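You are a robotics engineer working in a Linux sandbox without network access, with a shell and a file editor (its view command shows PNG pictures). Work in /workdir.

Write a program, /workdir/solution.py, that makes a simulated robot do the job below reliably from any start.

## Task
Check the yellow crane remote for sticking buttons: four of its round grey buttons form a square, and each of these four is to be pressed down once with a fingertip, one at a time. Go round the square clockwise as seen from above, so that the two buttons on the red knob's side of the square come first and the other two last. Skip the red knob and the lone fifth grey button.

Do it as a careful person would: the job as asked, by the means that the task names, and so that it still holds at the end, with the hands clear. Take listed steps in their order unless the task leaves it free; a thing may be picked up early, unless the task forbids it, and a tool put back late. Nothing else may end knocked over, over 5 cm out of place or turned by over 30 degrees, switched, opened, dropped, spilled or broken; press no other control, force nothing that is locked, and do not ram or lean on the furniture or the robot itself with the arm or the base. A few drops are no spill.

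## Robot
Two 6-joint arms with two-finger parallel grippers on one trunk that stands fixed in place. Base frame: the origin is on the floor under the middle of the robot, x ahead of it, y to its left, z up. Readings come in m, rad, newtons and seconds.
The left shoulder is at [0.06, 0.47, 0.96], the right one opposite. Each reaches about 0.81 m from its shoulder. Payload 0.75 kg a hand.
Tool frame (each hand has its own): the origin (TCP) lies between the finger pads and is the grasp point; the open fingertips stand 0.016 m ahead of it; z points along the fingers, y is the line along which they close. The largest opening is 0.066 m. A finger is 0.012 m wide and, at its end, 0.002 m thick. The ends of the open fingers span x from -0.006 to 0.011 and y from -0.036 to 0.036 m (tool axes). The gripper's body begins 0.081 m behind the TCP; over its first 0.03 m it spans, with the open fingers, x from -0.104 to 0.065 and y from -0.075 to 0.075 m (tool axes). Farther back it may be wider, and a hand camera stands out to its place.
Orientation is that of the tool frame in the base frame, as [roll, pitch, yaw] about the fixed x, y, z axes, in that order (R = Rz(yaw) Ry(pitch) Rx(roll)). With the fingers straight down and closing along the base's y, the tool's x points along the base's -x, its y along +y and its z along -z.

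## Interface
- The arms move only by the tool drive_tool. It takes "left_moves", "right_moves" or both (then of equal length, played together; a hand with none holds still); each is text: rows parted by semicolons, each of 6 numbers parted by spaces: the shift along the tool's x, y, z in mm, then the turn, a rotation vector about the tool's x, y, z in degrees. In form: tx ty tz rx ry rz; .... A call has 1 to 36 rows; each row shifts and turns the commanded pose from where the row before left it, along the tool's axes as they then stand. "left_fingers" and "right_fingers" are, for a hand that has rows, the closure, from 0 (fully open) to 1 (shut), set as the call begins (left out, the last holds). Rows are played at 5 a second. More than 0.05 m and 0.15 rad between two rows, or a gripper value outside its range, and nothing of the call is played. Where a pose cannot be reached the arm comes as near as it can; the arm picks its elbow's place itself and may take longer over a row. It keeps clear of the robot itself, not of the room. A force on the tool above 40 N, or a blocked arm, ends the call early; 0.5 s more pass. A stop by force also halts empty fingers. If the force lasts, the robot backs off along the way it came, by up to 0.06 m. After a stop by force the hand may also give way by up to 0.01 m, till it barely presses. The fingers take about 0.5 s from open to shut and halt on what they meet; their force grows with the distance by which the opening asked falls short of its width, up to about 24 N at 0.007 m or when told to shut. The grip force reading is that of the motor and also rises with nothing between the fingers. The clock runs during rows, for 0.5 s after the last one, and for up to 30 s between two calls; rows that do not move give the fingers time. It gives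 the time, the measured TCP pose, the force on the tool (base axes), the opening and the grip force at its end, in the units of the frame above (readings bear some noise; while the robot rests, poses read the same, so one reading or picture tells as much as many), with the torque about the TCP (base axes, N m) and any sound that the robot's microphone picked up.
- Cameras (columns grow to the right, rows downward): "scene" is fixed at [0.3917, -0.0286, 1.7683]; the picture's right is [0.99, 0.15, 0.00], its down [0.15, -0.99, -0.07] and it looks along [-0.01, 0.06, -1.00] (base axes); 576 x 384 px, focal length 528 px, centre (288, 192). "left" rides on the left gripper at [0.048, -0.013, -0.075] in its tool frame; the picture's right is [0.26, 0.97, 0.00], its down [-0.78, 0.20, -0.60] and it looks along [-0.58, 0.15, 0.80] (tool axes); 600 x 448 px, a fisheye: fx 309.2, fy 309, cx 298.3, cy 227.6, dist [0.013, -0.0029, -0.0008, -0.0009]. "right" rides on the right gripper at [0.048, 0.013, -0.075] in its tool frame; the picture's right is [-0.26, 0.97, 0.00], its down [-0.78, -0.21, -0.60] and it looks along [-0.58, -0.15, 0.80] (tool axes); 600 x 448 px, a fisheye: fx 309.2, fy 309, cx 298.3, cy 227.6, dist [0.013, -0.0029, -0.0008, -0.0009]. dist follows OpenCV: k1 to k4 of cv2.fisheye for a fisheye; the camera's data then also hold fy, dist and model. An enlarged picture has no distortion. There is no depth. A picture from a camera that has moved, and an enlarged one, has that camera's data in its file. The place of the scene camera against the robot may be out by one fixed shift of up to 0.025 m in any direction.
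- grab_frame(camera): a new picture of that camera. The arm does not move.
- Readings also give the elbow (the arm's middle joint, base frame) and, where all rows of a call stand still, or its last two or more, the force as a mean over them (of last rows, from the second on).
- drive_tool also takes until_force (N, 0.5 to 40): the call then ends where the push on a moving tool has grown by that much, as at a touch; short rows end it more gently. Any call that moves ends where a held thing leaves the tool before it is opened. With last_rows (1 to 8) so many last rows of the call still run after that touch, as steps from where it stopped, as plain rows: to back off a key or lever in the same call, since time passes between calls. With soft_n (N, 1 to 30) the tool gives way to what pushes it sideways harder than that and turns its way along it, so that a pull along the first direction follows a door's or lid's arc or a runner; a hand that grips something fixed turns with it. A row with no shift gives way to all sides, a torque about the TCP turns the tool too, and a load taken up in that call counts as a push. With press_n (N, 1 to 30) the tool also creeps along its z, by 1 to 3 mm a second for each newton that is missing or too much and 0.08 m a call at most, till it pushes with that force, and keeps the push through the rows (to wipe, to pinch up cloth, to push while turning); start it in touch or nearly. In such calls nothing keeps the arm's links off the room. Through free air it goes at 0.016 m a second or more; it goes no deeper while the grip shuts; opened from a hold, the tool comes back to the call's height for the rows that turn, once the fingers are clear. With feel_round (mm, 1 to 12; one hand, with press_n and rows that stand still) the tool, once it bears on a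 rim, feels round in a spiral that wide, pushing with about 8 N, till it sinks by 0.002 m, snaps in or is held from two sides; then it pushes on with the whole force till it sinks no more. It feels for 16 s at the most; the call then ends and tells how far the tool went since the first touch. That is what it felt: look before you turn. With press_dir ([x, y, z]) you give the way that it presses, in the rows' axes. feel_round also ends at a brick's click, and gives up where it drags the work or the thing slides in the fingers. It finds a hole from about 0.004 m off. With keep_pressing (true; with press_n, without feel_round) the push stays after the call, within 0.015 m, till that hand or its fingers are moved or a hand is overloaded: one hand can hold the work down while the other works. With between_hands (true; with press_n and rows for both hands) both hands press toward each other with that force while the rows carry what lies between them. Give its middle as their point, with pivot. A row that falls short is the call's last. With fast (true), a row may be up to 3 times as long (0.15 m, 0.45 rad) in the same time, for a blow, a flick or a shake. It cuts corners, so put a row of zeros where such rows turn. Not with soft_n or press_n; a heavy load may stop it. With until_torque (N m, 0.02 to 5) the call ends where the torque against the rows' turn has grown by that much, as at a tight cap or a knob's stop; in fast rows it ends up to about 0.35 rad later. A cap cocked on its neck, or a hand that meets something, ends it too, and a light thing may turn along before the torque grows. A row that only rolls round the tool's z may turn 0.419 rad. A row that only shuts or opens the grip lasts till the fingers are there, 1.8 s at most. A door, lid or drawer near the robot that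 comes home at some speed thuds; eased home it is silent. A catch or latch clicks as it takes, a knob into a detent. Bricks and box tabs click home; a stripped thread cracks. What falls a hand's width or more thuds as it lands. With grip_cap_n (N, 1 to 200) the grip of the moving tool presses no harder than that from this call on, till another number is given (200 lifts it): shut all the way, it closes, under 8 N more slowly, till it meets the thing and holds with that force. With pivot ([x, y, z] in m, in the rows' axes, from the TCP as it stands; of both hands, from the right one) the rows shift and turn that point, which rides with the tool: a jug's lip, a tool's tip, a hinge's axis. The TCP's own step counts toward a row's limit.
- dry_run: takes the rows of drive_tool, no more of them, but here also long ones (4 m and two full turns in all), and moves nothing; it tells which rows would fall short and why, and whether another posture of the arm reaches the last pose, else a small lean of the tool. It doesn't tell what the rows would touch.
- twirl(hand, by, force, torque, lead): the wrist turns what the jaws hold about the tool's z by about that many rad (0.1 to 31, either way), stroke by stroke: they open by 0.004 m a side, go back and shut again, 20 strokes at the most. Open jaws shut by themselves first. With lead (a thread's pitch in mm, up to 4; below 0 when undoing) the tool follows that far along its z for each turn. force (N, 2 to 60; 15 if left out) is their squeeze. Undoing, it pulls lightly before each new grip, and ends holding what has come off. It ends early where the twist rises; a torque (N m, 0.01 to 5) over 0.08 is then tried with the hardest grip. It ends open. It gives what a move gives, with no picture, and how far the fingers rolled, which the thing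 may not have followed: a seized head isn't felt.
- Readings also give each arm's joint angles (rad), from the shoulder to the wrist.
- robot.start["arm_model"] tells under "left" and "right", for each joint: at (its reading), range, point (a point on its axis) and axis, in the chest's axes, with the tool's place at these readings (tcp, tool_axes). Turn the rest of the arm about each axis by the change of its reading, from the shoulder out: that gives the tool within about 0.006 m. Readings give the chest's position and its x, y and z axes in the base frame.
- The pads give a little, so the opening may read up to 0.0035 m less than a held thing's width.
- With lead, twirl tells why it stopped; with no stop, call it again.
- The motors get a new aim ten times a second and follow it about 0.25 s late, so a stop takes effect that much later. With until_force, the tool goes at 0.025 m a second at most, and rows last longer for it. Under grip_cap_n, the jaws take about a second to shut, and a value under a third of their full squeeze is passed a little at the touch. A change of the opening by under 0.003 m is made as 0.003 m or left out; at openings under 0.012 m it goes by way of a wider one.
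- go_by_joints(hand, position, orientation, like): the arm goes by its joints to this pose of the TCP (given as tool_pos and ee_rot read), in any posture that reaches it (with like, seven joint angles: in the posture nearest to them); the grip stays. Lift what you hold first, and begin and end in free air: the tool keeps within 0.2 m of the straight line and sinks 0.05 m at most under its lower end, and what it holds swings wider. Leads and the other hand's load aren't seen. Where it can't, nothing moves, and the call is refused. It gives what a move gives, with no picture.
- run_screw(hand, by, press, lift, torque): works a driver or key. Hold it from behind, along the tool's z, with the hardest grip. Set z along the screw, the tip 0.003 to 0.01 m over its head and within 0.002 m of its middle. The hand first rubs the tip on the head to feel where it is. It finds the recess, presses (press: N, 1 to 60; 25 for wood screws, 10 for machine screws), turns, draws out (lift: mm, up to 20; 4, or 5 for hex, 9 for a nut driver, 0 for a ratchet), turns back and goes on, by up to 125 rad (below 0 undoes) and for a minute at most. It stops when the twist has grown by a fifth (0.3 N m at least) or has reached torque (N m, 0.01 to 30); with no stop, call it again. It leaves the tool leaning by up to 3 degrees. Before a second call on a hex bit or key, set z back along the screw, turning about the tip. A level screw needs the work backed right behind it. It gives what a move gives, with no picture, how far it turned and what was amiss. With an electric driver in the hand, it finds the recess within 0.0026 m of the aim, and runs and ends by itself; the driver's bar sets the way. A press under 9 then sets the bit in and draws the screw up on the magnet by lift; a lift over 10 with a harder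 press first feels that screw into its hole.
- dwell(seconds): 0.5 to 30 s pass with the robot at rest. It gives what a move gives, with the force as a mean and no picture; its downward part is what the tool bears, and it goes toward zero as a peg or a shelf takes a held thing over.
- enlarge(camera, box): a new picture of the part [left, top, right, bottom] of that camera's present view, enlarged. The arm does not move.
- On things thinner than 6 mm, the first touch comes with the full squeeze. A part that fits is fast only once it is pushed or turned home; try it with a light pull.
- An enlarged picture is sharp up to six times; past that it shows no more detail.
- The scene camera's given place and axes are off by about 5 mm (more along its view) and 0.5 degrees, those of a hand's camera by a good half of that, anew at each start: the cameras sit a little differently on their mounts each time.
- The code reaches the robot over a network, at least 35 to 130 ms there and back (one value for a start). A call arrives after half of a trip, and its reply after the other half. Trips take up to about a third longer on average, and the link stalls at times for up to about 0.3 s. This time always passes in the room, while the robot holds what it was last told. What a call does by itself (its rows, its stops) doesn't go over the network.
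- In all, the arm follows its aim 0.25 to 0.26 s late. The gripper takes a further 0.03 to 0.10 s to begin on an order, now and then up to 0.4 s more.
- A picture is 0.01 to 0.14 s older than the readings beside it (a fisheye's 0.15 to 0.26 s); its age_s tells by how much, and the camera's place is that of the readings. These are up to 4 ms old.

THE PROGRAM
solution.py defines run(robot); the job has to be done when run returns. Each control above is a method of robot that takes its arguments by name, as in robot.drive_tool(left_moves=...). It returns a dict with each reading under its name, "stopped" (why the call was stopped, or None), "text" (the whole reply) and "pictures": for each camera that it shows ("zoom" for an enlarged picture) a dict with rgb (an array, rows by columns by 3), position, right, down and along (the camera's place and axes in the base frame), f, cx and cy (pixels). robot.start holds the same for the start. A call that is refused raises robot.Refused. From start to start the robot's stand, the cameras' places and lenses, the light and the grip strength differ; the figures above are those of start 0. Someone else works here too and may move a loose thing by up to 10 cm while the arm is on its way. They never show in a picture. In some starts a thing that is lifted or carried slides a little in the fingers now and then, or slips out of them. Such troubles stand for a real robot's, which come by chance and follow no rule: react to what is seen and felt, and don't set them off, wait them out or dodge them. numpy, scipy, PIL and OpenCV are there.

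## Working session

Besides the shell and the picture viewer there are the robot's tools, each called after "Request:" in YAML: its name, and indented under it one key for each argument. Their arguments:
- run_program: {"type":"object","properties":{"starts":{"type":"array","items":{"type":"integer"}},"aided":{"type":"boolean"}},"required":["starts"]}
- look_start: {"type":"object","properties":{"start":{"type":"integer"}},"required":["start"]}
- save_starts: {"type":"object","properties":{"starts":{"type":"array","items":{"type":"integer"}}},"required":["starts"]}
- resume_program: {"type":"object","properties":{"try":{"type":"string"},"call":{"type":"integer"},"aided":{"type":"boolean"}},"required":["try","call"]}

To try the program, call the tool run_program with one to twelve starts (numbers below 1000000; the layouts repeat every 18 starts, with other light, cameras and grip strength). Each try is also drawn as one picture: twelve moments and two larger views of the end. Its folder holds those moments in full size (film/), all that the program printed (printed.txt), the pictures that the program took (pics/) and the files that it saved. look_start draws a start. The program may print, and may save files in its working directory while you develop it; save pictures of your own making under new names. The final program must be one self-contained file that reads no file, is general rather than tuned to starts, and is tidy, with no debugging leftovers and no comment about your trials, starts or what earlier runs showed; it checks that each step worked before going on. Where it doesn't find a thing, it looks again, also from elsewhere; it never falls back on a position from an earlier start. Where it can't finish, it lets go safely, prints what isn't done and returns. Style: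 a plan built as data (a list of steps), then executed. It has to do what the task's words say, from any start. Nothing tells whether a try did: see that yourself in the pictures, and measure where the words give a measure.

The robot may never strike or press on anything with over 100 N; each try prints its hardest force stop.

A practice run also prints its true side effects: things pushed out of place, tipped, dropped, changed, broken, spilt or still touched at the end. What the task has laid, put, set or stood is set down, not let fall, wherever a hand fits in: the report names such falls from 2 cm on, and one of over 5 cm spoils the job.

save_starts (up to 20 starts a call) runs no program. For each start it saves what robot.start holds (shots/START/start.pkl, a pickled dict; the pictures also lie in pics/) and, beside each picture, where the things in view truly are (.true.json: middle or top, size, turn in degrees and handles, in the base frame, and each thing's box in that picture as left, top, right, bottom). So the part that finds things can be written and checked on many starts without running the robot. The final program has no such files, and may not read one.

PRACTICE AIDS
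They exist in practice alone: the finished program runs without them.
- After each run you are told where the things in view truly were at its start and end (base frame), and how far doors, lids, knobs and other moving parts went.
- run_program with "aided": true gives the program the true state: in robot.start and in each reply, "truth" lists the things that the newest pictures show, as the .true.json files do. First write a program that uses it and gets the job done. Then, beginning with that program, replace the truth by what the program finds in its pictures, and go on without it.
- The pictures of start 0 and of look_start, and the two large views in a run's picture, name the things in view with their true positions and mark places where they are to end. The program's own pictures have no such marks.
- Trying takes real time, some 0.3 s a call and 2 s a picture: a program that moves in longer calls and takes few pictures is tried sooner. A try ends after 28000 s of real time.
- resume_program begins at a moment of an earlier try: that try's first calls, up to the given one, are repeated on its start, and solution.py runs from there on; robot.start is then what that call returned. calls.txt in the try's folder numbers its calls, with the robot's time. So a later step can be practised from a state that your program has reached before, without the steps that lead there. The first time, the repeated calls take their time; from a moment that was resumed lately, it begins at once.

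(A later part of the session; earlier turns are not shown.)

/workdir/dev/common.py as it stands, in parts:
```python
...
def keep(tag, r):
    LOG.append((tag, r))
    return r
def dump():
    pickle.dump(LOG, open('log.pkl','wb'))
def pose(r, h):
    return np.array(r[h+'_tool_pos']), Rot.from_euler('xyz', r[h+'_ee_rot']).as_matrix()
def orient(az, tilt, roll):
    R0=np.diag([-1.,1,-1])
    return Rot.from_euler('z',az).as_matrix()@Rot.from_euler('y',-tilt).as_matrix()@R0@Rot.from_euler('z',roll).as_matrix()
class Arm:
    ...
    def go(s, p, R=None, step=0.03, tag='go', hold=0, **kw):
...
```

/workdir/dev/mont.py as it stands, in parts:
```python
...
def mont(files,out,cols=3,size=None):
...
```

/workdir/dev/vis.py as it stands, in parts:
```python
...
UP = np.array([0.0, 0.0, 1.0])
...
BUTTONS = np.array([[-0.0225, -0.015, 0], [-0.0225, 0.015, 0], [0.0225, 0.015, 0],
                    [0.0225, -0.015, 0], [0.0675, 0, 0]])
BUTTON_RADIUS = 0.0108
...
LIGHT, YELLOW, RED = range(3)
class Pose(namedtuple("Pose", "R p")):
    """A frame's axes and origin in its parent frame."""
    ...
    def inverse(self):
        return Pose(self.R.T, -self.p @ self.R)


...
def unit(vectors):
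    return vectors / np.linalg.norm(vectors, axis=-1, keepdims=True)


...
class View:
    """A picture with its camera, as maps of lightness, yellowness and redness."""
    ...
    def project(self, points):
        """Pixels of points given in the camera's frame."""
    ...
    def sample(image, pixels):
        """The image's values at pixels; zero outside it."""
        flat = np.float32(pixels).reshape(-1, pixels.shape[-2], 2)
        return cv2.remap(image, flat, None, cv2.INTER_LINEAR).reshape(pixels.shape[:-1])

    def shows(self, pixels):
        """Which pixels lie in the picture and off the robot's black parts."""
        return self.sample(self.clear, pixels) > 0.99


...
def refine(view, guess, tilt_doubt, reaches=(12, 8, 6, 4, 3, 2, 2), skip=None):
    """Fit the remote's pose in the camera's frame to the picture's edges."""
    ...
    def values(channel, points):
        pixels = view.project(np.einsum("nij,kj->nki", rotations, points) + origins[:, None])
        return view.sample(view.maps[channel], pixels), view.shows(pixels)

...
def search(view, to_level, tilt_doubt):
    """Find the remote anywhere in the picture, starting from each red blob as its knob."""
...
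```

View /workdir/dev/a.png

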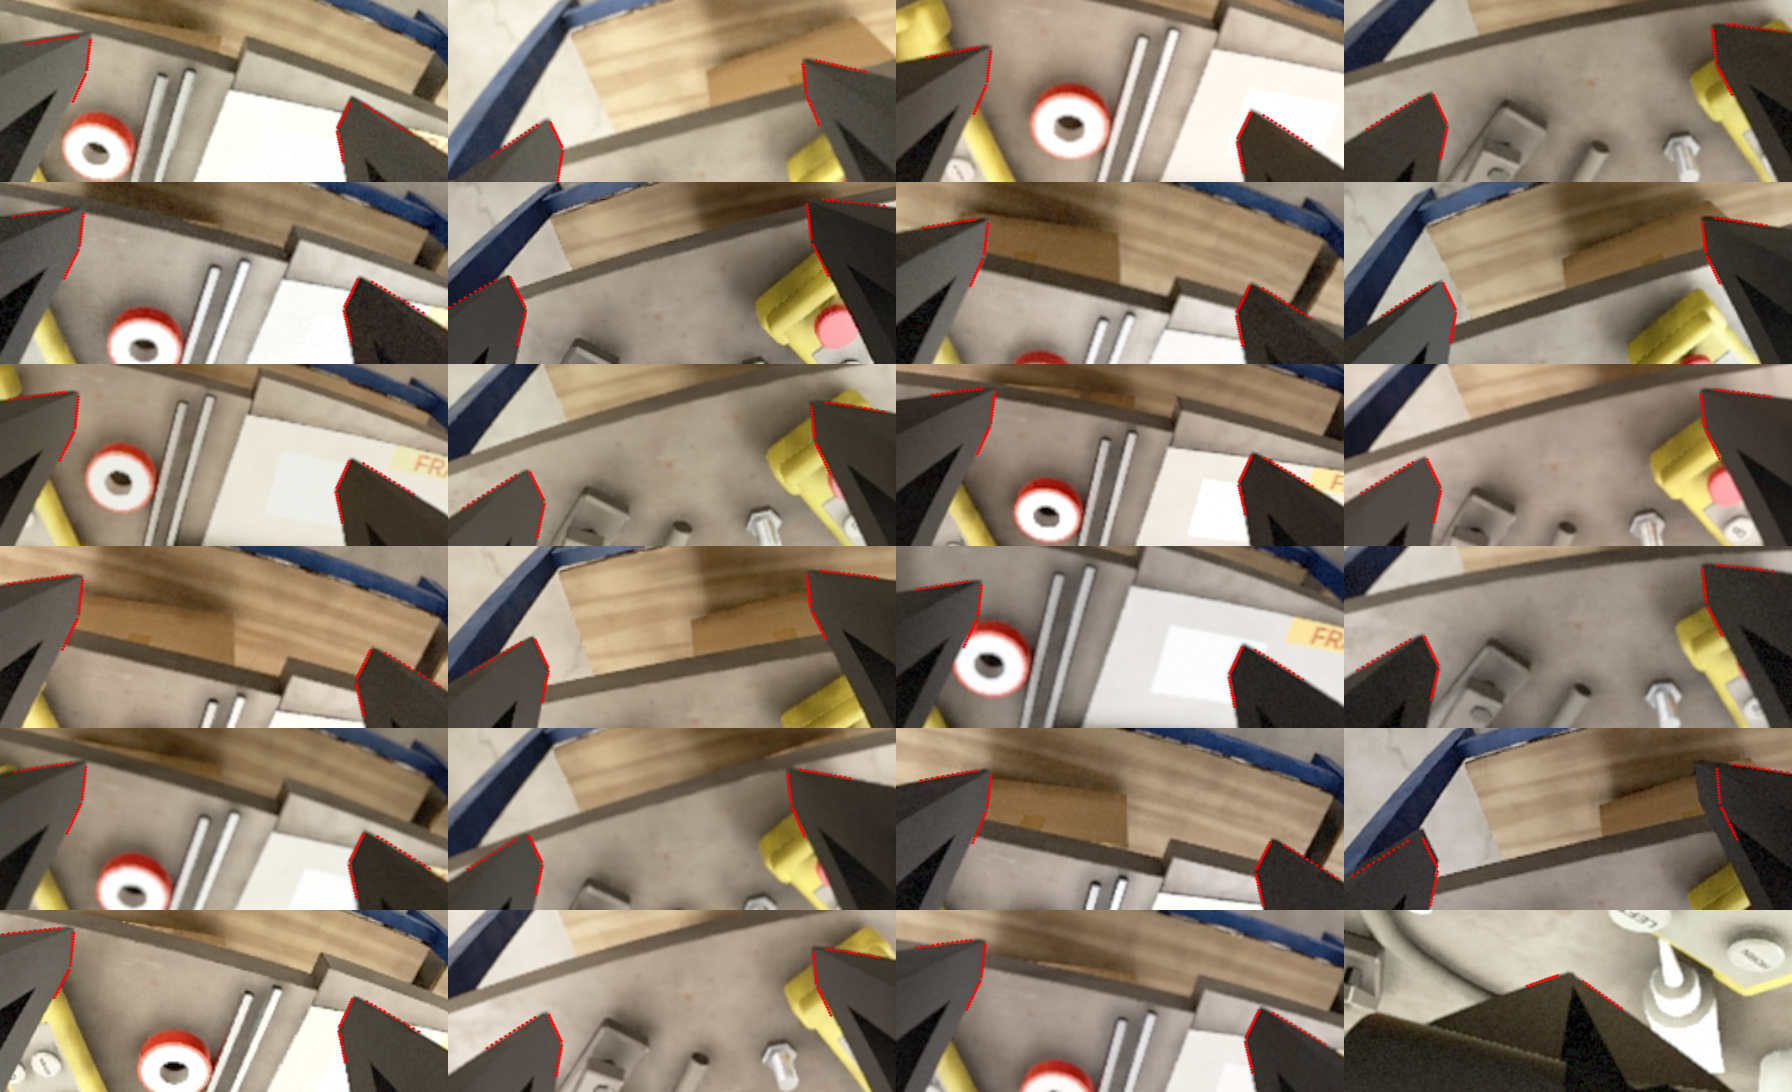

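```bash
cd /workdir; cat >> dev/vis.py <<'EOF'


# The fingers' edges (m) in the tool frame: TIP is the corner that presses when they are shut.
TIP = np.array([0.009, 0.0, 0.016])
FINGER_BACK = (TIP + [0.0036, 0.0103, -0.018], TIP + [0.0, 0.0025, 0.0])
FINGER_END = (TIP, TIP + [-0.0095, 0.0, 0.0])
FINGER_PAD = (FINGER_END[1], FINGER_END[1] + [-0.0022, 0.0, -0.012])


def finger_score(view, gap, mount, shifts, width):
    """For each shift of the fingers against the camera: how dark they are inside their edges."""
    edges = [FINGER_BACK, FINGER_END, FINGER_PAD] if gap > 0.01 else [FINGER_BACK]
    to_camera, scores = mount.inverse(), []
    for side in (-1, 1):
        for start, end in edges:
            points = (np.linspace(start, end, 14)[1:-1] + [0, gap / 2, 0]) * [1, side, 1]
            tangent = np.gradient(view.project(to_camera(points)), axis=0) * side
            step = width * unit(np.c_[-tangent[:, 1], tangent[:, 0]])
            pixels = view.project(to_camera(points + shifts[:, None]))
            outside, inside = (view.sample(view.maps[LIGHT], pixels + s) for s in (step, -step))
            scores.append(np.clip(outside - inside, -0.5, 0.5).mean(axis=1) / 0.5)
    return scores


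def find_tip(shots, mount):
    """The fingertip in the camera's frame, and how clearly the fingers' edges showed."""
    shift = np.zeros(3)
    for span, count, width in ((0.014, 29, 2.5), (0.0015, 13, 1.0)):
        steps = np.linspace(-span, span, count)
        shifts = shift + np.stack(np.meshgrid(steps, steps, steps), axis=-1).reshape(-1, 3)
        scores = np.mean([s for view, gap in shots for s in finger_score(view, gap, mount, shifts, width)], axis=0)
        shift = shifts[np.argmax(scores)]
    return mount.inverse()(TIP + shift), scores.max()
EOF
cat > dev/e3.py <<'EOF'
def run(robot):
    keep('start',robot.start)
    v=View(robot.start['pictures']['scene']); fit=search(v,v.camera.R.T,0.01); W=v.camera@fit.pose
    a=Arm(robot,'left'); c=W.p
    az=np.arctan2(c[1]-0.47,c[0]-0.06); f=np.array([np.cos(az),np.sin(az),0])
    R=orient(az,np.radians(36),0)
    def look():
        r=keep('f',robot.grab_frame(camera='left')); return View(r['pictures']['left']),{t['name'].split()[2]:t['now'] for t in r['truth'] if 'now' in t}
    try:
        r=a.go(c+0.09*UP-0.06*f-R@TIP,R,tag='survey',hold=2)
        v0,_=look(); M=Pose(*pose(r,'left')[::-1]).inverse()@v0.camera
        r=a.go(a.p,left_fingers=1.0,hold=4,tag='shut'); v,_=look()
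        tip,q=find_tip([(v0,0.066),(v,0.0)],M); print('tip',M(tip),q)
        fit=search(v,v.camera.R.T,0.08); W=v.camera@fit.pose; print(fit.share,fit.hits,W.p)
        tt=M(tip)
        def track(skip=None):
            nonlocal W
            v,now=look(); fit=refine(v,v.camera.inverse()@W,0.02,skip=skip); W=v.camera@fit.pose
            return fit,fit.pose.inverse()(tip),now
        for b in range(4):
            off=np.zeros(3)
            for k in range(3):
                B=W(BUTTONS[b])+off-R@tt
                a.go(B+0.04*UP-0.012*f,tag='via'); a.go(B+0.03*UP,tag='above'); a.go(B+0.012*UP,tag='hover',hold=1)
                fit,t,now=track(); miss=t-BUTTONS[b]; print('  b',b,'miss',miss*1000,round(fit.share,2),fit.hits,W.p)
                if np.hypot(*miss[:2])<0.002: break
                off-=W.R@(miss*[1,1,0])
            top=a.p.copy(); n=0
            a.go(a.p-UP*(miss[2]-0.005),tag='near',hold=1)
            for k in range(12 if b<2 else 5):
                fit,t,now=track(skip=b); print('  b',b,'miss',(t-BUTTONS[b])*1000,round(fit.share,2),fit.hits,W.p,now)
                r=a.go(a.p-UP*(0.002 if b<2 else 0.005),tag='down',hold=2)
                print('     ',r.get('left_mean force'),[l for l in r['text'].split('\n') if 'ound' in l or 'heard' in l])
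            fit,t,now=track(skip=b); print('  b',b,'miss',(t-BUTTONS[b])*1000,round(fit.share,2),fit.hits,W.p,now)
            a.go(top+0.025*UP,tag='lift',hold=1)
            fit,t,now=track(); print('  b',b,'miss',(t-BUTTONS[b])*1000,round(fit.share,2),fit.hits,W.p,now)
        a.go(a.p+0.08*UP-0.05*f,tag='away')
    finally:
        dump()
EOF
cat dev/common.py dev/vis.py dev/e3.py > solution.py
```

```text
(no output)
```

Request:
run_program:
  starts: [0]
  aided: true

```text
start 0: the program ran to its end; ended at 80 s after 117 calls; force stops 0; side effects: none; picture: runs/005_start0/film.png
truly, at the start (base frame, m): crane remote up button middle [0.491, -0.015, 0.971], slid to -0.0 (shut 0.0, open 0.004); crane remote down button middle [0.477, 0.011, 0.971], slid to -0.0 (shut 0.0, open 0.004); crane remote right button middle [0.517, 0.032, 0.971], slid to -0.0 (shut 0.0, open 0.004); crane remote left button middle [0.531, 0.006, 0.971], slid to -0.0 (shut 0.0, open 0.004); crane remote horn button middle [0.564, 0.04, 0.971], slid to -0.0 (shut 0.0, open 0.004); crane remote stop switch middle [0.444, -0.024, 0.979], turned to -0.0 degrees (shut 0.0, open 60.0); thread tape middle [0.48, 0.105, 0.939], turned 150.0 degrees; paper towel middle [0.449, 0.267, 0.934], its own corners [[0.482, 0.23, 0.934], [0.475, 0.309, 0.934], [0.416, 0.304, 0.934], [0.423, 0.225, 0.934]], 100% lying open; M16 x 30 hex bolt middle [0.5, -0.08, 0.95], turned 90.0 degrees; crane remote middle [0.51, 0.012, 0.955], turned -152.0 degrees; beam clamp middle [0.484, -0.232, 0.955], turned 131.0 degrees; adjustable spanner middle [0.526, 0.3, 0.944], turned 100.0 degrees; green screwdriver middle [0.665, 0.239, 0.945], turned 6.0 degrees; gas hose middle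 [0.574, -0.177, 0.938]; steel rod middle [0.63, 0.159, 0.934], turned -180.0 degrees; grey screwdriver middle [0.606, 0.341, 0.944], turned 80.0 degrees
truly, at the end (base frame, m): crane remote up button middle [0.496, -0.022, 0.971], slid to -0.0 (shut 0.0, open 0.004); crane remote down button middle [0.483, 0.005, 0.971], slid to -0.0 (shut 0.0, open 0.004); crane remote right button middle [0.523, 0.026, 0.971], slid to -0.0 (shut 0.0, open 0.004); crane remote left button middle [0.536, -0.001, 0.971], slid to -0.0 (shut 0.0, open 0.004); crane remote horn button middle [0.569, 0.033, 0.971], slid to -0.0 (shut 0.0, open 0.004); crane remote stop switch middle [0.449, -0.03, 0.979], turned to 0.0 degrees (shut 0.0, open 60.0); crane remote middle [0.515, 0.005, 0.955], turned -153.0 degrees; thread tape middle [0.48, 0.105, 0.939], turned 150.0 degrees; M16 x 30 hex bolt middle [0.5, -0.08, 0.95], turned 90.0 degrees; steel rod middle [0.64, 0.139, 0.934], turned 180.0 degrees; steel rod middle [0.63, 0.159, 0.934], turned -180.0 degrees; sealant tube middle [0.676, -0.026, 0.951], turned 168.0 degrees; cable tie middle [0.697, 0.114, 0.932], turned -180.0 degrees; green screwdriver middle [0.665, 0.239, 0.945], turned 6.0 degrees; gas hose middle [0.574, -0.177, 0.938]; paper towel middle [0.449, 0.267, 0.934], its own corners [[0.482, 0.23, 0.934], [0.475, 0.309, 0.934], [0.416, 0.304, 0.934], [0.423, 0.225, 0.934]], 100% lying open
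truly, parts that move: crane remote up button slides from 0 (shut) to 4 (open) mm: -0 at the start, -0 to 4 on the way, -0 at the end; crane remote down button slides from 0 (shut) to 4 (open) mm: -0 at the start, -0 to 4 on the way, -0 at the end; crane remote right button slides from 0 (shut) to 4 (open) mm: -0 at the start, -0 to 4 on the way, -0 at the end; crane remote left button slides from 0 (shut) to 4 (open) mm: -0 at the start, -0 to 4 on the way, -0 at the end; crane remote horn button slides from 0 (shut) to 4 (open) mm: -0 at the start, -0 to -0 on the way, -0 at the end; crane remote stop switch turns from 0 (shut) to 60 (open) degrees: -0 at the start, -0 to -0 on the way, 0 at the end
7] stop None []
  b 3 miss [ 0.5061  0.043  12.7095] 0.8 [10 15 20 16 21 19 83] [0.5107 0.0078 0.9654]
near t 71.3 cmd [0.5354 0.0065 0.9884] err mm [-0.164   1.8705  2.4136] rot [-0.1   0.13  0.25] F [8.4, -7.5, 6.7] stop None []
  b 3 miss [ 0.6753 -0.0216  5.2831] 0.7 [14  8 17  0 11 19 81] [0.5107 0.0075 0.9656] {'up': -0.0, 'down': -0.0, 'right': -0.0, 'left': -0.0, 'horn': -0.0, 'stop': 0.0}
down t 72.5 cmd [0.5354 0.0065 0.9834] err mm [0.536  1.3705 4.9136] rot [-0.2  -0.09  0.32] F [6.3, -6.1, 7.1] stop None []
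      [6.29, -6.01, 6.85] []
  b 3 miss [ 0.9731 -0.7882  2.7174] 0.67 [13  6 18  0 17 17 73] [0.5105 0.0073 0.9657] {'up': -0.0, 'down': -0.0, 'right': -0.0, 'left': -0.0, 'horn': -0.0, 'stop': 0.0}
down t 73.8 cmd [0.5354 0.0065 0.9784] err mm [0.736  0.9705 5.4136] rot [-0.25 -0.13  0.32] F [8.2, -8.7, 8.6] stop None []
      [8.18, -7.7, 8.49] ['heard: click']
  b 3 miss [ 0.9627 -0.819  -1.9299] 0.66 [13 12 13  0 17 10 68] [0.5109 0.0069 0.9658] {'up': -0.0, 'down': -0.0, 'right': -0.0, 'left': 0.0039, 'horn': -0.0, 'stop': 0.0}
down t 75.1 cmd [0.5354 0.0065 0.9734] err mm [1.236  0.2705 9.8136] rot [-0.79 -0.64  0.32] F [14.2, -14.2, 13.4] stop None []
      [15.53, -13.87, 14.26] []
  b 3 miss [ 0.9947 -0.4573 -2.2888] 0.62 [13  9 11  0 15  9 68] [0.5119 0.0057 0.9657] {'up': -0.0, 'down': -0.0, 'right': -0.0, 'left': 0.004, 'horn': -0.0, 'stop': 0.0}
down t 76.3 cmd [0.5354 0.0065 0.9684] err mm [ 1.236   0.3705 14.7136] rot [-1.08 -0.91  0.43] F [13.2, -13.0, 15.3] stop None []
      [14.33, -12.66, 15.67] []
  b 3 miss [ 0.9581 -0.4248 -2.3309] 0.67 [13 11 14  0 18  8 71] [0.5118 0.0056 0.9655] {'up': -0.0, 'down': -0.0, 'right': -0.0, 'left': 0.004, 'horn': -0.0, 'stop': 0.0}
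down t 77.6 cmd [0.5354 0.0065 0.9634] err mm [ 1.736  -0.3295 19.6136] rot [-1.32 -1.25  0.39] F [11.4, -12.1, 17.3] stop None []
      [12.76, -11.49, 16.37] []
  b 3 miss [ 0.8683  0.23   -2.3394] 0.62 [14 10  9  0 16  9 70] [0.5131 0.0042 0.9655] {'up': -0.0, 'down': -0.0, 'right': -0.0, 'left': 0.004, 'horn': -0.0, 'stop': 0.0}
lift t 78.9 cmd [0.5354 0.0065 1.0211] err mm [-0.964   1.3705  1.4041] rot [-0.12 -0.01  0.03] F [-23.1, 22.2, -9.2] stop None []
  b 3 miss [-1.3217  3.2443 36.8371] 0.89 [19  8 24 20 24 12 78] [0.513  0.0066 0.9657] {'up': -0.0, 'down': -0.0, 'right': -0.0, 'left': -0.0, 'horn': -0.0, 'stop': 0.0}
away t 80.3 cmd [0.5014 0.0433 1.1011] err mm [  3.6609  -4.0597 -17.4959] rot [0.99 1.15 0.02] F [14.5, -15.7, 3.9] stop None []
```

```bash
cd /workdir; sed -e "s/'//g; s/: -0.0,/:0,/g; s/stop None \[\]//; s/, horn.*//" runs/005_start0/printed.txt | sed -e 's/cmd \[[^]]* \([0-9.]*\) *\]/z \1/' | cut -c1-170 | head -135
```

```text
survey t 3.0 z 1.0844 err mm [-0.3171  0.5823  6.167 ] rot [-0.1  -0.2   0.25] F [-0.3, -0.7, 5.5] 
shut t 5.0 z 1.0844 err mm [-0.0171  0.4823  3.667 ] rot [-0.17 -0.13  0.24] F [-8.3, 9.2, -4.6] 
tip [ 0.0078 -0.001   0.0192] 0.9222102
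0.9107142857142857 [ 22  24  23  21  17  38 110] [0.5072 0.0139 0.9632]
via t 7.0 z 1.0221 err mm [-0.5887  1.9156 -0.7561] rot [0.57 0.43 0.2 ] F [-14.9, 17.8, -4.7] 
above t 7.8 z 1.0121 err mm [0.5694 0.6308 1.3439] rot [0.19 0.08 0.25] F [-16.7, 20.4, -7.7] 
hover t 8.8 z 0.9941 err mm [ 1.2694 -0.7692  7.1439] rot [-0.1  -0.2   0.25] F [4.7, -3.7, 8.7] 
  b 0 miss [ 1.2201  2.3869 16.1831] 0.88 [ 22  23  23  20  19  31 102] [0.5088 0.0111 0.966 ]
via t 9.8 z 1.0247 err mm [  2.5328  -0.7098 -19.2538] rot [1.6  1.25 0.32] F [-4.1, 4.8, -8.5] 
above t 10.7 z 1.0147 err mm [0.5908 0.8054 1.4462] rot [0.19 0.08 0.25] F [-18.5, 21.7, -8.6] 
hover t 11.7 z 0.9967 err mm [ 1.4908 -0.2946  6.2462] rot [-0.02 -0.12  0.25] F [5.2, -5.2, 7.0] 
  b 0 miss [ 0.1814 -3.1576 18.2867] 0.9 [ 19  24  22  20  19  32 103] [0.5085 0.0115 0.9653]
via t 12.8 z 1.0241 err mm [  3.423   -3.2648 -18.1869] rot [1.22 0.9  0.32] F [18.1, -19.8, 2.2] 
above t 13.6 z 1.0141 err mm [-0.8189  0.9505  2.0131] rot [0.19 0.07 0.2 ] F [-19.0, 20.4, -7.4] 
hover t 14.5 z 0.9961 err mm [ 0.6811 -1.1495  7.2131] rot [-0.19 -0.28  0.14] F [4.0, -4.1, 7.6] 
  b 0 miss [-0.9282  0.5719 17.7721] 0.88 [ 17  21  24  20  19  33 105] [0.5089 0.0111 0.9667]
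near t 15.6 z 0.9833 err mm [ 0.0811 -0.7495  4.3852] rot [-0.19 -0.28  0.14] F [5.6, -6.2, 6.7] 
  b 0 miss [-1.2719  1.3732  2.5985] 0.75 [ 0 14 22 17 16 23 89] [0.5089 0.0102 0.9664] {up: 0.0, down:0, right:0, left:0
down t 17.0 z 0.9813 err mm [-0.2189 -0.5495  3.8852] rot [-0.23 -0.31  0.14] F [8.0, -8.8, 8.3] 
      [7.56, -8.97, 7.1] []
  b 0 miss [-1.1964  1.1044 -0.3967] 0.71 [ 0 12 22  7 16 20 86] [0.5088 0.0101 0.9668] {up: 0.0024, down:0, right:0, left:0
down t 18.3 z 0.9793 err mm [-0.2189 -0.5495  5.6852] rot [-0.23 -0.31  0.14] F [3.2, -3.1, 5.6] 
      [3.17, -3.03, 6.41] []
  b 0 miss [-1.2256  1.15   -0.6562] 0.69 [ 0 13 21  7 16 18 86] [0.5088 0.0099 0.9667] {up: 0.0027, down:0, right:0, left:0
down t 19.5 z 0.9773 err mm [ 0.1811 -0.6495  6.8852] rot [-0.32 -0.39  0.14] F [4.4, -6.0, 7.8] 
      [5.38, -6.23, 8.08] []
  b 0 miss [-1.164   0.8577 -1.4449] 0.68 [ 0 13 20  5 17 19 82] [0.5087 0.01   0.9667] {up: 0.0035, down:0, right:0, left:0
down t 20.8 z 0.9753 err mm [ 0.4811 -0.9495  8.0852] rot [-0.4  -0.47  0.14] F [4.6, -5.4, 9.5] 
      [5.08, -5.6, 8.94] []
  b 0 miss [-1.0972  0.6345 -2.1561] 0.68 [ 0 12 20  4 18 21 80] [0.5088 0.0099 0.967 ] {up: 0.004, down:0, right:0, left:0
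down t 22.1 z 0.9733 err mm [ 0.7811 -1.6495  9.6852] rot [-0.61 -0.66  0.14] F [9.8, -12.0, 12.9] 
      [10.09, -11.69, 12.65] []
  b 0 miss [-1.0791  0.7999 -2.3754] 0.67 [ 0 14 20  4 18 17 79] [0.5095 0.0089 0.9669] {up: 0.004, down:0, right:0, left:0
down t 23.4 z 0.9713 err mm [ 1.0811 -1.8495 11.5852] rot [-0.82 -0.86  0.14] F [10.1, -12.9, 13.1] 
      [11.06, -13.06, 14.03] []
  b 0 miss [-1.0204  0.8917 -2.4046] 0.66 [ 0  8 22  8 17 19 75] [0.5096 0.0088 0.9666] {up: 0.004, down:0, right:0, left:0
down t 24.6 z 0.9693 err mm [ 1.2811 -2.1495 13.5852] rot [-0.99 -1.01  0.14] F [8.8, -11.0, 15.0] 
      [9.6, -11.76, 14.48] []
  b 0 miss [-1.0415  1.1149 -2.4222] 0.67 [ 0 11 23  7 17 18 76] [0.51   0.0083 0.9668] {up: 0.004, down:0, right:0, left:0
down t 25.9 z 0.9673 err mm [ 1.5811 -2.4495 15.7852] rot [-1.06 -1.02  0.11] F [8.9, -10.4, 14.9] 
      [8.65, -10.31, 14.76] []
  b 0 miss [-1.0546  1.272  -2.4213] 0.63 [ 0  9 19  7 15 19 73] [0.5101 0.008  0.967 ] {up: 0.004, down:0, right:0, left:0
down t 27.2 z 0.9653 err mm [ 1.6811 -2.6495 17.6852] rot [-1.35 -1.21  0.06] F [10.2, -11.2, 14.8] 
      [9.62, -11.07, 16.34] []
  b 0 miss [-1.0445  1.2911 -2.5189] 0.64 [ 0  9 19  6 16 19 76] [0.5105 0.0077 0.9666] {up: 0.004, down:0, right:0, left:0
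down t 28.4 z 0.9633 err mm [ 1.8811 -2.7495 19.6852] rot [-1.61 -1.52  0.05] F [9.9, -11.6, 17.2] 
      [10.2, -11.33, 16.92] []
  b 0 miss [-1.031   1.5274 -2.558 ] 0.62 [ 0  7 19  5 17 20 72] [0.5109 0.007  0.9669] {up: 0.004, down:0, right:0, left:0
down t 29.7 z 0.9613 err mm [ 1.8811 -2.8495 21.5852] rot [-1.69 -1.6   0.05] F [8.3, -9.4, 16.9] 
      [9.11, -10.17, 17.48] []
  b 0 miss [-0.9843  1.4639 -2.6165] 0.66 [ 0  9 19  6 20 21 74] [0.5107 0.0072 0.967 ] {up: 0.004, down:0, right:0, left:0
down t 31.0 z 0.9593 err mm [ 1.9811 -2.9495 23.5852] rot [-1.82 -1.72  0.11] F [8.1, -10.1, 17.7] 
      [9.07, -9.79, 18.29] []
  b 0 miss [-1.0106  1.5264 -2.628 ] 0.65 [ 0  8 20  5 19 21 73] [0.511  0.007  0.9669] {up: 0.004, down:0, right:0, left:0
lift t 32.4 z 1.0211 err mm [-0.9189  0.8505 -1.1869] rot [ 0.03 -0.    0.27] F [-19.0, 20.6, -8.6] 
  b 0 miss [-1.7862  5.6981 33.6944] 0.91 [ 19  24  23  22  22  29 102] [0.5105 0.0097 0.9674] {up:0, down:0, right:0, left:0
via t 33.5 z 1.0275 err mm [  0.5414  -2.7489 -17.9119] rot [1.21 1.16 0.18] F [15.1, -19.0, 4.8] 
above t 34.3 z 1.0175 err mm [-3.9006  1.9664  0.5881] rot [0.29 0.31 0.18] F [-13.9, 15.3, -5.8] 
hover t 35.2 z 0.9995 err mm [-1.4006 -0.4336  7.2881] rot [-0.38 -0.32  0.13] F [2.6, -3.8, 7.3] 
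  b 1 miss [ 0.5536  1.3504 21.6708] 0.81 [20 21 23 15 18 24 91] [0.5096 0.0082 0.9649]
near t 36.3 z 0.9828 err mm [-1.3006 -0.7336  6.7589] rot [-0.38 -0.32  0.07] F [3.3, -3.5, 7.2] 
  b 1 miss [0.6024 0.9296 4.0386] 0.85 [ 3  0 22  0 13 25 80] [0.5093 0.0076 0.9653] {up:0, down:0, right:0, left:0
down t 37.6 z 0.9808 err mm [-1.5006 -0.4336  6.4589] rot [-0.38 -0.32  0.07] F [-2.1, 0.4, 5.1] 
      [2.05, -2.67, 6.53] []
  b 1 miss [0.6172 1.4079 1.659 ] 0.88 [ 0  0 15  0 13 25 74] [0.5091 0.0072 0.9656] {up:0, down: 0.0005, right:0, left:0
down t 38.9 z 0.9788 err mm [-1.5006 -0.4336  7.3589] rot [-0.44 -0.43  0.16] F [1.9, -3.2, 7.3] 
      [2.53, -3.94, 8.01] []
  b 1 miss [0.6537 1.4049 0.7812] 0.86 [ 0  0 12  0  9 25 73] [0.5092 0.0071 0.9655] {up:0, down: 0.0015, right:0, left:0
down t 40.1 z 0.9768 err mm [-1.4006 -0.5336  8.2589] rot [-0.44 -0.43  0.16] F [3.3, -3.9, 7.6] 
      [3.63, -4.54, 7.89] [heard: click]
  b 1 miss [ 0.5896  1.4605 -0.3198] 0.89 [ 0  0 12  0  8 26 73] [0.5094 0.007  0.9653] {up:0, down: 0.0026, right:0, left:0
down t 41.4 z 0.9748 err mm [-1.1006 -0.4336  9.7589] rot [-0.5  -0.44  0.19] F [-0.1, 0.2, 7.0] 
      [0.8, -0.54, 7.23] []
  b 1 miss [ 0.7025  1.2353 -0.8861] 0.89 [ 0  0 11  0  7 26 73] [0.5096 0.007  0.9656] {up:0, down: 0.0031, right:0, left:0
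down t 42.6 z 0.9728 err mm [-1.0006 -0.9336 10.5589] rot [-0.73 -0.7   0.16] F [2.7, -4.3, 10.1] 
      [2.84, -4.12, 9.59] []
  b 1 miss [ 0.782   1.0513 -1.9681] 0.87 [ 0  0 10  0  5 18 72] [0.5099 0.0067 0.9655] {up:0, down: 0.004, right:0, left:0
down t 43.9 z 0.9708 err mm [-0.6006 -1.2336 12.5589] rot [-0.85 -0.75  0.12] F [2.4, -2.9, 10.8] 
      [2.63, -3.34, 11.06] []
  b 1 miss [ 0.827   1.0213 -1.9759] 0.88 [ 0  0 10  0  4 19 72] [0.5097 0.0064 0.9653] {up:0, down: 0.004, right:0, left:0
down t 45.1 z 0.9688 err mm [-0.2006 -1.6336 14.3589] rot [-1.17 -0.99  0.15] F [5.1, -7.3, 13.5] 
      [5.9, -6.93, 13.09] []
  b 1 miss [ 0.7958  1.0185 -2.0789] 0.87 [ 0  0 10  0  5 20 70] [0.5106 0.0061 0.9655] {up:0, down: 0.004, right:0, left:0
down t 46.4 z 0.9668 err mm [ 0.1994 -2.0336 16.2589] rot [-1.3  -1.1   0.09] F [5.6, -7.6, 14.4] 
      [6.2, -7.09, 14.86] []
  b 1 miss [ 0.8361  1.1026 -2.0857] 0.87 [ 0  0 10  0  5 20 71] [0.5111 0.0055 0.9654] {up:0, down: 0.004, right:0, left:0
down t 47.7 z 0.9648 err mm [ 0.5994 -2.5336 17.9589] rot [-1.46 -1.26  0.15] F [7.2, -9.3, 14.9] 
      [7.25, -9.05, 15.78] []
  b 1 miss [ 0.8171  1.1581 -2.07  ] 0.84 [ 0  0 10  0  5 18 69] [0.5114 0.0052 0.9655] {up:0, down: 0.004, right:0, left:0
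down t 48.9 z 0.9628 err mm [ 0.9994 -2.9336 19.9589] rot [-1.68 -1.45  0.09] F [6.0, -8.5, 16.8] 
      [7.39, -8.05, 16.61] []
  b 1 miss [ 0.8501  1.0371 -2.1376] 0.84 [ 0  0 10  0  5 18 69] [0.5118 0.0046 0.9655] {up:0, down: 0.004, right:0, left:0
down t 50.2 z 0.9608 err mm [ 0.9994 -2.8336 21.8589] rot [-1.8  -1.57  0.14] F [8.2, -9.3, 17.4] 
      [8.79, -9.65, 17.07] []
  b 1 miss [ 0.8963  1.0969 -2.1311] 0.83 [ 0  0 10  0  5 17 69] [0.5118 0.0047 0.9654] {up:0, down: 0.004, right:0, left:0
down t 51.4 z 0.9588 err mm [ 0.9994 -2.8336 23.8589] rot [-1.97 -1.73  0.14] F [8.1, -9.9, 17.5] 
      [8.55, -9.16, 17.64] []
  b 1 miss [ 0.8594  1.1289 -2.1399] 0.83 [ 0  0 11  0  5 15 69] [0.512  0.0048 0.9656] {up:0, down: 0.004, right:0, left:0
lift t 52.9 z 1.0245 err mm [-1.1006  0.5664 -5.1119] rot [0.38 0.38 0.13] F [-12.3, 13.5, -7.5] 
  b 1 miss [ 1.1896  1.859  32.6926] 0.89 [ 20  21  23  23  17  31 106] [0.5092 0.0094 0.9664] {up:0, down:0, right:0, left:0
via t 54.0 z 1.0278 err mm [-2.546   0.6613 -1.9092] rot [0.17 0.26 0.26] F [-15.1, 13.4, -8.1] 
above t 54.9 z 1.0178 err mm [-1.988   1.4766  3.0908] rot [-0.12 -0.01  0.2 ] F [-15.2, 13.8, -4.7] 
hover t 55.9 z 0.9998 err mm [-0.588   0.6766  9.3908] rot [-0.35 -0.35  0.27] F [4.0, -3.5, 7.3] 
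  b 2 miss [ 1.4274  0.34   23.8997] 0.75 [12 18 20 20 19 27 85] [0.5076 0.0099 0.9643]
near t 57.0 z 0.9809 err mm [-0.588   0.6766  7.4905] rot [-0.35 -0.35  0.27] F [3.4, -4.0, 6.5] 
  b 2 miss [1.7422 0.6396 3.2802] 0.71 [17 14  0  0  6 15 75] [0.5073 0.0084 0.9638] {up:0, down:0, right:0, left:0
down t 58.2 z 0.9759 err mm [-0.688   0.6766  9.0905] rot [-0.55 -0.47  0.24] F [4.9, -3.9, 7.5] 
      [4.01, -4.1, 8.03] [heard: click]
  b 2 miss [ 1.763   0.5969 -0.3225] 0.72 [16 12  0  0  3 16 72] [0.5071 0.0082 0.9641] {up:0, down:0, right: 0.0025, left:0
down t 59.5 z 0.9709 err mm [ 0.112  -0.3234 12.4905] rot [-0.89 -0.79  0.24] F [6.7, -7.1, 11.3] 
      [6.31, -5.81, 11.72] []
  b 2 miss [ 1.5668  0.4623 -2.1154] 0.81 [19 17  0  0  1 22 72] [0.5083 0.0075 0.9644] {up:0, down:0, right: 0.004, left:0
down t 60.8 z 0.9659 err mm [ 0.712  -1.0234 17.0905] rot [-1.23 -1.18  0.28] F [7.7, -8.1, 14.2] 
      [8.09, -7.61, 14.63] []
  b 2 miss [ 1.3125  0.3313 -2.2861] 0.79 [18 13  0  0  1 24 72] [0.5091 0.0068 0.9642] {up:0, down:0, right: 0.004, left:0
down t 62.0 z 0.9609 err mm [ 1.812  -1.7234 22.0905] rot [-1.72 -1.57  0.24] F [7.8, -7.3, 16.0] 
      [8.31, -7.1, 16.56] []
  b 2 miss [ 1.4036  0.4572 -2.2549] 0.8 [20 15  0  0  0 22 72] [0.5103 0.0057 0.9644] {up:0, down:0, right: 0.004, left:0
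down t 63.3 z 0.9559 err mm [ 2.512  -2.5234 26.9905] rot [-2.06 -1.88  0.24] F [6.1, -6.7, 17.7] 
      [7.62, -6.57, 18.68] []
  b 2 miss [ 1.3103  0.5253 -2.2774] 0.79 [18 16  0  0  1 21 72] [0.5108 0.0049 0.9644] {up:0, down:0, right: 0.004, left:0
lift t 64.7 z 1.0248 err mm [-0.988  -0.1234 -0.8092] rot [0.01 0.11 0.03] F [-13.9, 13.7, -6.3] 
  b 2 miss [-0.3961  3.1819 38.6053] 0.85 [16 18 24 17 21 34 95] [0.5096 0.0085 0.9643] {up:0, down:0, right:0, left:0
via t 65.6 z 1.0242 err mm [-0.5724  1.8348  2.3832] rot [-0.18  0.06  0.14] F [-20.4, 19.5, -9.4] 
above t 66.6 z 1.0142 err mm [-0.7144  1.6501  2.3832] rot [-0.14  0.1   0.14] F [-21.6, 21.3, -9.3] 
hover t 67.5 z 0.9962 err mm [-0.0144  1.3501  1.3832] rot [-0.06  0.17  0.25] F [10.1, -8.0, 5.8] 
  b 3 miss [ 0.1522  2.194  13.4477] 0.81 [14 10 21 19 21 21 83] [0.5105 0.0081 0.9642]
via t 68.4 z 1.0241 err mm [  0.778   -0.1447 -27.1959] rot [1.55 1.8  0.19] F [-0.1, 2.3, -8.9] 
above t 69.2 z 1.0141 err mm [-1.264   2.5705  2.7041] rot [-0.12 -0.01  0.15] F [-21.6, 21.2, -7.9] 
hover t 70.2 z 0.9961 err mm [-0.364   1.8705  2.0041] rot [-0.1   0.13  0.25] F [8.8, -7.9, 7.7] 
  b 3 miss [ 0.5061  0.043  12.7095] 0.8 [10 15 20 16 21 19 83] [0.5107 0.0078 0.9654]
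near t 71.3 z 0.9884 err mm [-0.164   1.8705  2.4136] rot [-0.1   0.13  0.25] F [8.4, -7.5, 6.7] 
  b 3 miss [ 0.6753 -0.0216  5.2831] 0.7 [14  8 17  0 11 19 81] [0.5107 0.0075 0.9656] {up:0, down:0, right:0, left:0
down t 72.5 z 0.9834 err mm [0.536  1.3705 4.9136] rot [-0.2  -0.09  0.32] F [6.3, -6.1, 7.1] 
      [6.29, -6.01, 6.85] []
```

```bash
cd /workdir; cat > dev/o4.py <<'EOF'
import sys,pickle; sys.path.insert(0,'dev')
import numpy as np,cv2; from mont import mont
L=pickle.load(open('runs/005_start0/log.pkl','rb'))
ims=[]
for i,(tag,r) in enumerate(L):
    if 'heard' in r['text']: print(i,tag,r.get('time'),r.get('heard'),[l for l in r['text'].split('\n') if 'heard' in l])
    if tag=='f':
        now={t['name'].split()[2]:t['now'] for t in r['truth'] if 'now' in t}
        im=cv2.resize(r['pictures']['left']['rgb'][20:250,100:500,::-1].copy(),None,fx=1.5,fy=1.5)
        cv2.putText(im,'%d %s'%(i,max(now.values())),(5,20),0,0.7,(0,0,255),2); ims.append((i,im,max(now.values())))
print([(i,d) for i,_,d in ims])
sel=[im for i,im,d in ims if i in map(int,sys.argv[1:])]
if sel: mont(sel,'dev/a.png',3)
EOF
python3 dev/o4.py 16 18 26 50 52 62 83 85 89 103 105 109
```

```text
55 down 40.1 click ['heard: click']
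83 down 58.2 click ['heard: click']
107 down 73.8 click ['heard: click']
[(2, -0.0), (4, -0.0), (8, -0.0), (12, -0.0), (16, -0.0), (18, 0.0), (20, 0.0024), (22, 0.0027), (24, 0.0035), (26, 0.004), (28, 0.004), (30, 0.004), (32, 0.004), (34, 0.004), (36, 0.004), (38, 0.004), (40, 0.004), (42, 0.004), (44, -0.0), (48, -0.0), (50, -0.0), (52, 0.0005), (54, 0.0015), (56, 0.0026), (58, 0.0031), (60, 0.004), (62, 0.004), (64, 0.004), (66, 0.004), (68, 0.004), (70, 0.004), (72, 0.004), (74, 0.004), (76, -0.0), (80, -0.0), (82, -0.0), (84, 0.0025), (86, 0.004), (88, 0.004), (90, 0.004), (92, 0.004), (94, -0.0), (98, -0.0), (102, -0.0), (104, -0.0), (106, -0.0), (108, 0.0039), (110, 0.004), (112, 0.004), (114, 0.004), (116, -0.0)]
```

View /workdir/dev/a.png

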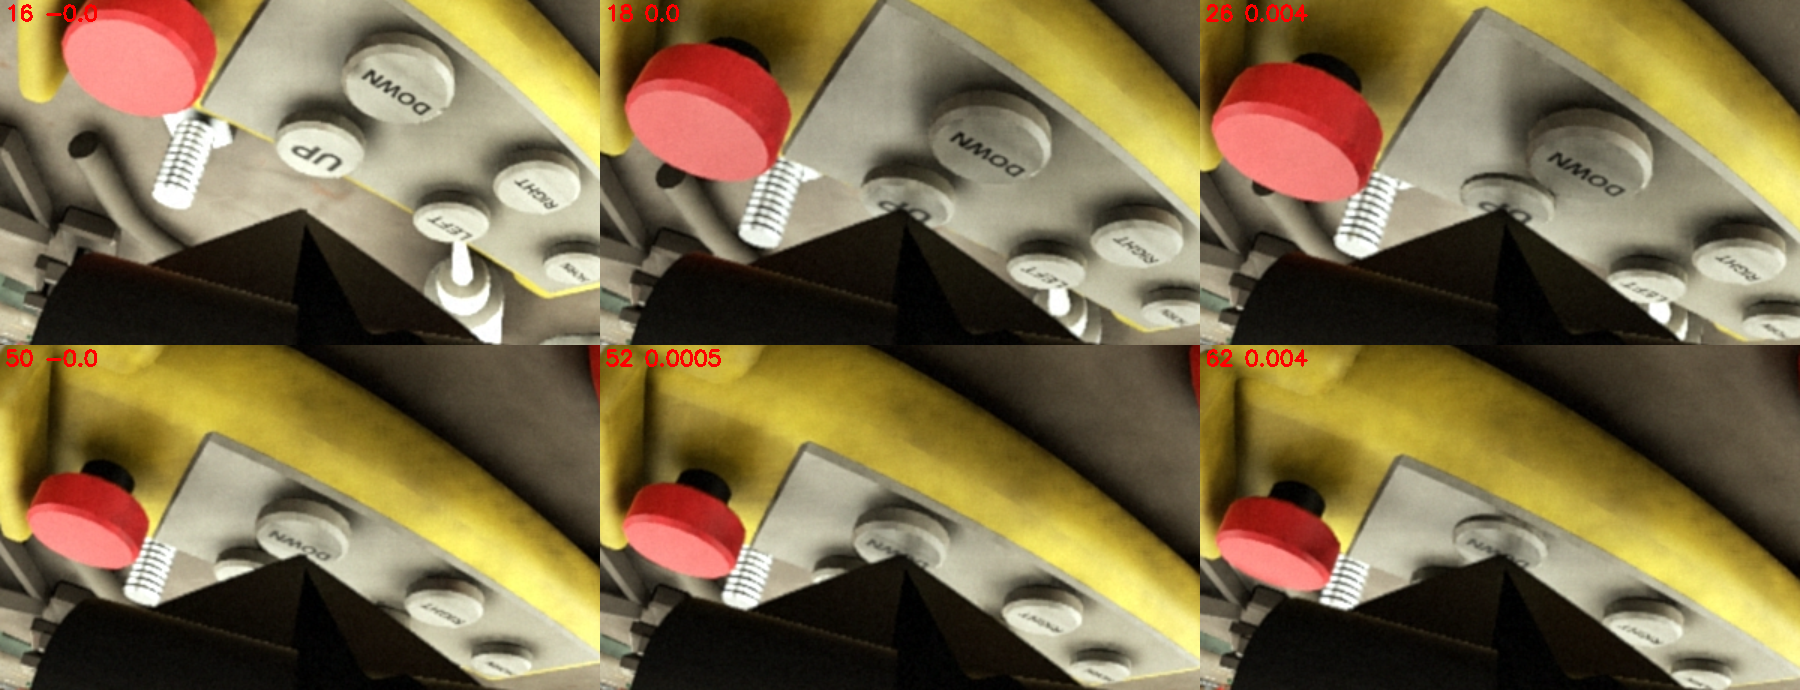

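```bash
cd /workdir; cat >> dev/vis.py <<'EOF'


def button_face(view, pose, button, depth=0.0):
    """A button's top as seen from above if it is that far down: its fine detail, and what of it shows."""
    steps = np.linspace(-1.3, 1.3, 57) * BUTTON_RADIUS
    x, y = np.meshgrid(steps, steps)
    pixels = view.project(pose(BUTTONS[button] + np.dstack([x, y, np.full_like(x, -depth)])))
    shown = np.float32(view.shows(pixels))
    light = view.sample(view.maps[LIGHT], pixels)
    smooth = cv2.GaussianBlur(light * shown, (0, 0), 3) / (cv2.GaussianBlur(shown, (0, 0), 3) + 1e-6)
    return light - smooth, (shown > 0) & (np.hypot(x, y) < 1.1 * BUTTON_RADIUS)


def button_depth(view, pose, button, face):
    """How far down a button is, by where its face as seen at rest matches best, and how well."""
    depths, likeness = np.arange(-0.002, 0.0061, 0.0001), []
    for depth in depths:
        detail, shown = button_face(view, pose, button, depth)
        both = shown & face[1]
        a, b = detail[both], face[0][both]
        likeness.append(a @ b / np.sqrt((a @ a) * (b @ b) + 1e-9) if both.sum() > 200 else 0.0)
    return depths[np.argmax(likeness)], max(likeness)
EOF
cat > dev/t2.py <<'EOF'
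import sys,pickle,time; sys.path.insert(0,'dev')
from vis import *; from mont import mont
L=pickle.load(open('runs/005_start0/log.pkl','rb'))
v=View(L[4][1]['pictures']['left']); W=v.camera@search(v,v.camera.R.T,0.08).pose
b=0; prev=None
for i,(tag,r) in enumerate(L):
    if tag=='f' and i>4:
        now=[t['now'] for n in ('up','down','right','left') for t in r['truth'] if t['name']=='crane remote %s button'%n]
        v=View(r['pictures']['left']); fit=refine(v,v.camera.inverse()@W,0.02,skip=b if prev!='hover' else None); W=v.camera@fit.pose
        if prev=='hover': face=button_face(v,fit.pose,b)
        else:
            t=time.time(); d,q=button_depth(v,fit.pose,b,face); print(i,b,prev,now[b]*1000,round(d*1000,1),round(q,2),round(time.time()-t,2))
        if prev=='lift': b+=1
    prev=tag
EOF
python3 dev/t2.py | column -c 200
```

```text
bash: column: command not found
Exception ignored on flushing sys.stdout:
BrokenPipeError: [Errno 32] Broken pipe
```

```bash
cd /workdir; python3 dev/t2.py | paste - - -
```

```text
18 0 near 0.0 0.1 0.78 0.03	20 0 down 2.4 2.7 0.79 0.03	22 0 down 2.7 2.8 0.71 0.03
24 0 down 3.5 3.6 0.75 0.03	26 0 down 4.0 4.2 0.76 0.03	28 0 down 4.0 4.3 0.74 0.03
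30 0 down 4.0 4.2 0.69 0.03	32 0 down 4.0 4.3 0.71 0.03	34 0 down 4.0 4.3 0.71 0.03
36 0 down 4.0 4.4 0.69 0.03	38 0 down 4.0 4.3 0.69 0.03	40 0 down 4.0 4.3 0.67 0.03
42 0 down 4.0 4.4 0.67 0.03	44 0 lift -0.0 0.1 0.97 0.03	50 1 near -0.0 0.2 0.79 0.03
52 1 down 0.5 0.5 0.71 0.03	54 1 down 1.5 1.5 0.67 0.03	56 1 down 2.6 2.6 0.8 0.03
58 1 down 3.1 3.1 0.8 0.03	60 1 down 4.0 4.0 0.71 0.03	62 1 down 4.0 3.9 0.7 0.03
64 1 down 4.0 4.0 0.7 0.03	66 1 down 4.0 4.0 0.69 0.03	68 1 down 4.0 4.0 0.7 0.03
70 1 down 4.0 4.0 0.69 0.03	72 1 down 4.0 4.0 0.68 0.03	74 1 down 4.0 4.0 0.7 0.03
76 1 lift -0.0 0.0 0.95 0.03	82 2 near -0.0 -0.1 0.62 0.03	84 2 down 2.5 2.5 0.63 0.03
86 2 down 4.0 3.9 0.62 0.03	88 2 down 4.0 4.1 0.54 0.03	90 2 down 4.0 4.0 0.56 0.03
92 2 down 4.0 4.1 0.52 0.03	94 2 lift -0.0 0.0 0.93 0.03	104 3 near -0.0 0.0 0.93 0.03
106 3 down -0.0 0.0 0.84 0.03	108 3 down 3.9 3.9 0.77 0.03	110 3 down 4.0 4.0 0.79 0.03
112 3 down 4.0 4.0 0.77 0.03	114 3 down 4.0 4.1 0.77 0.03	116 3 lift -0.0 0.0 0.87 0.03
```

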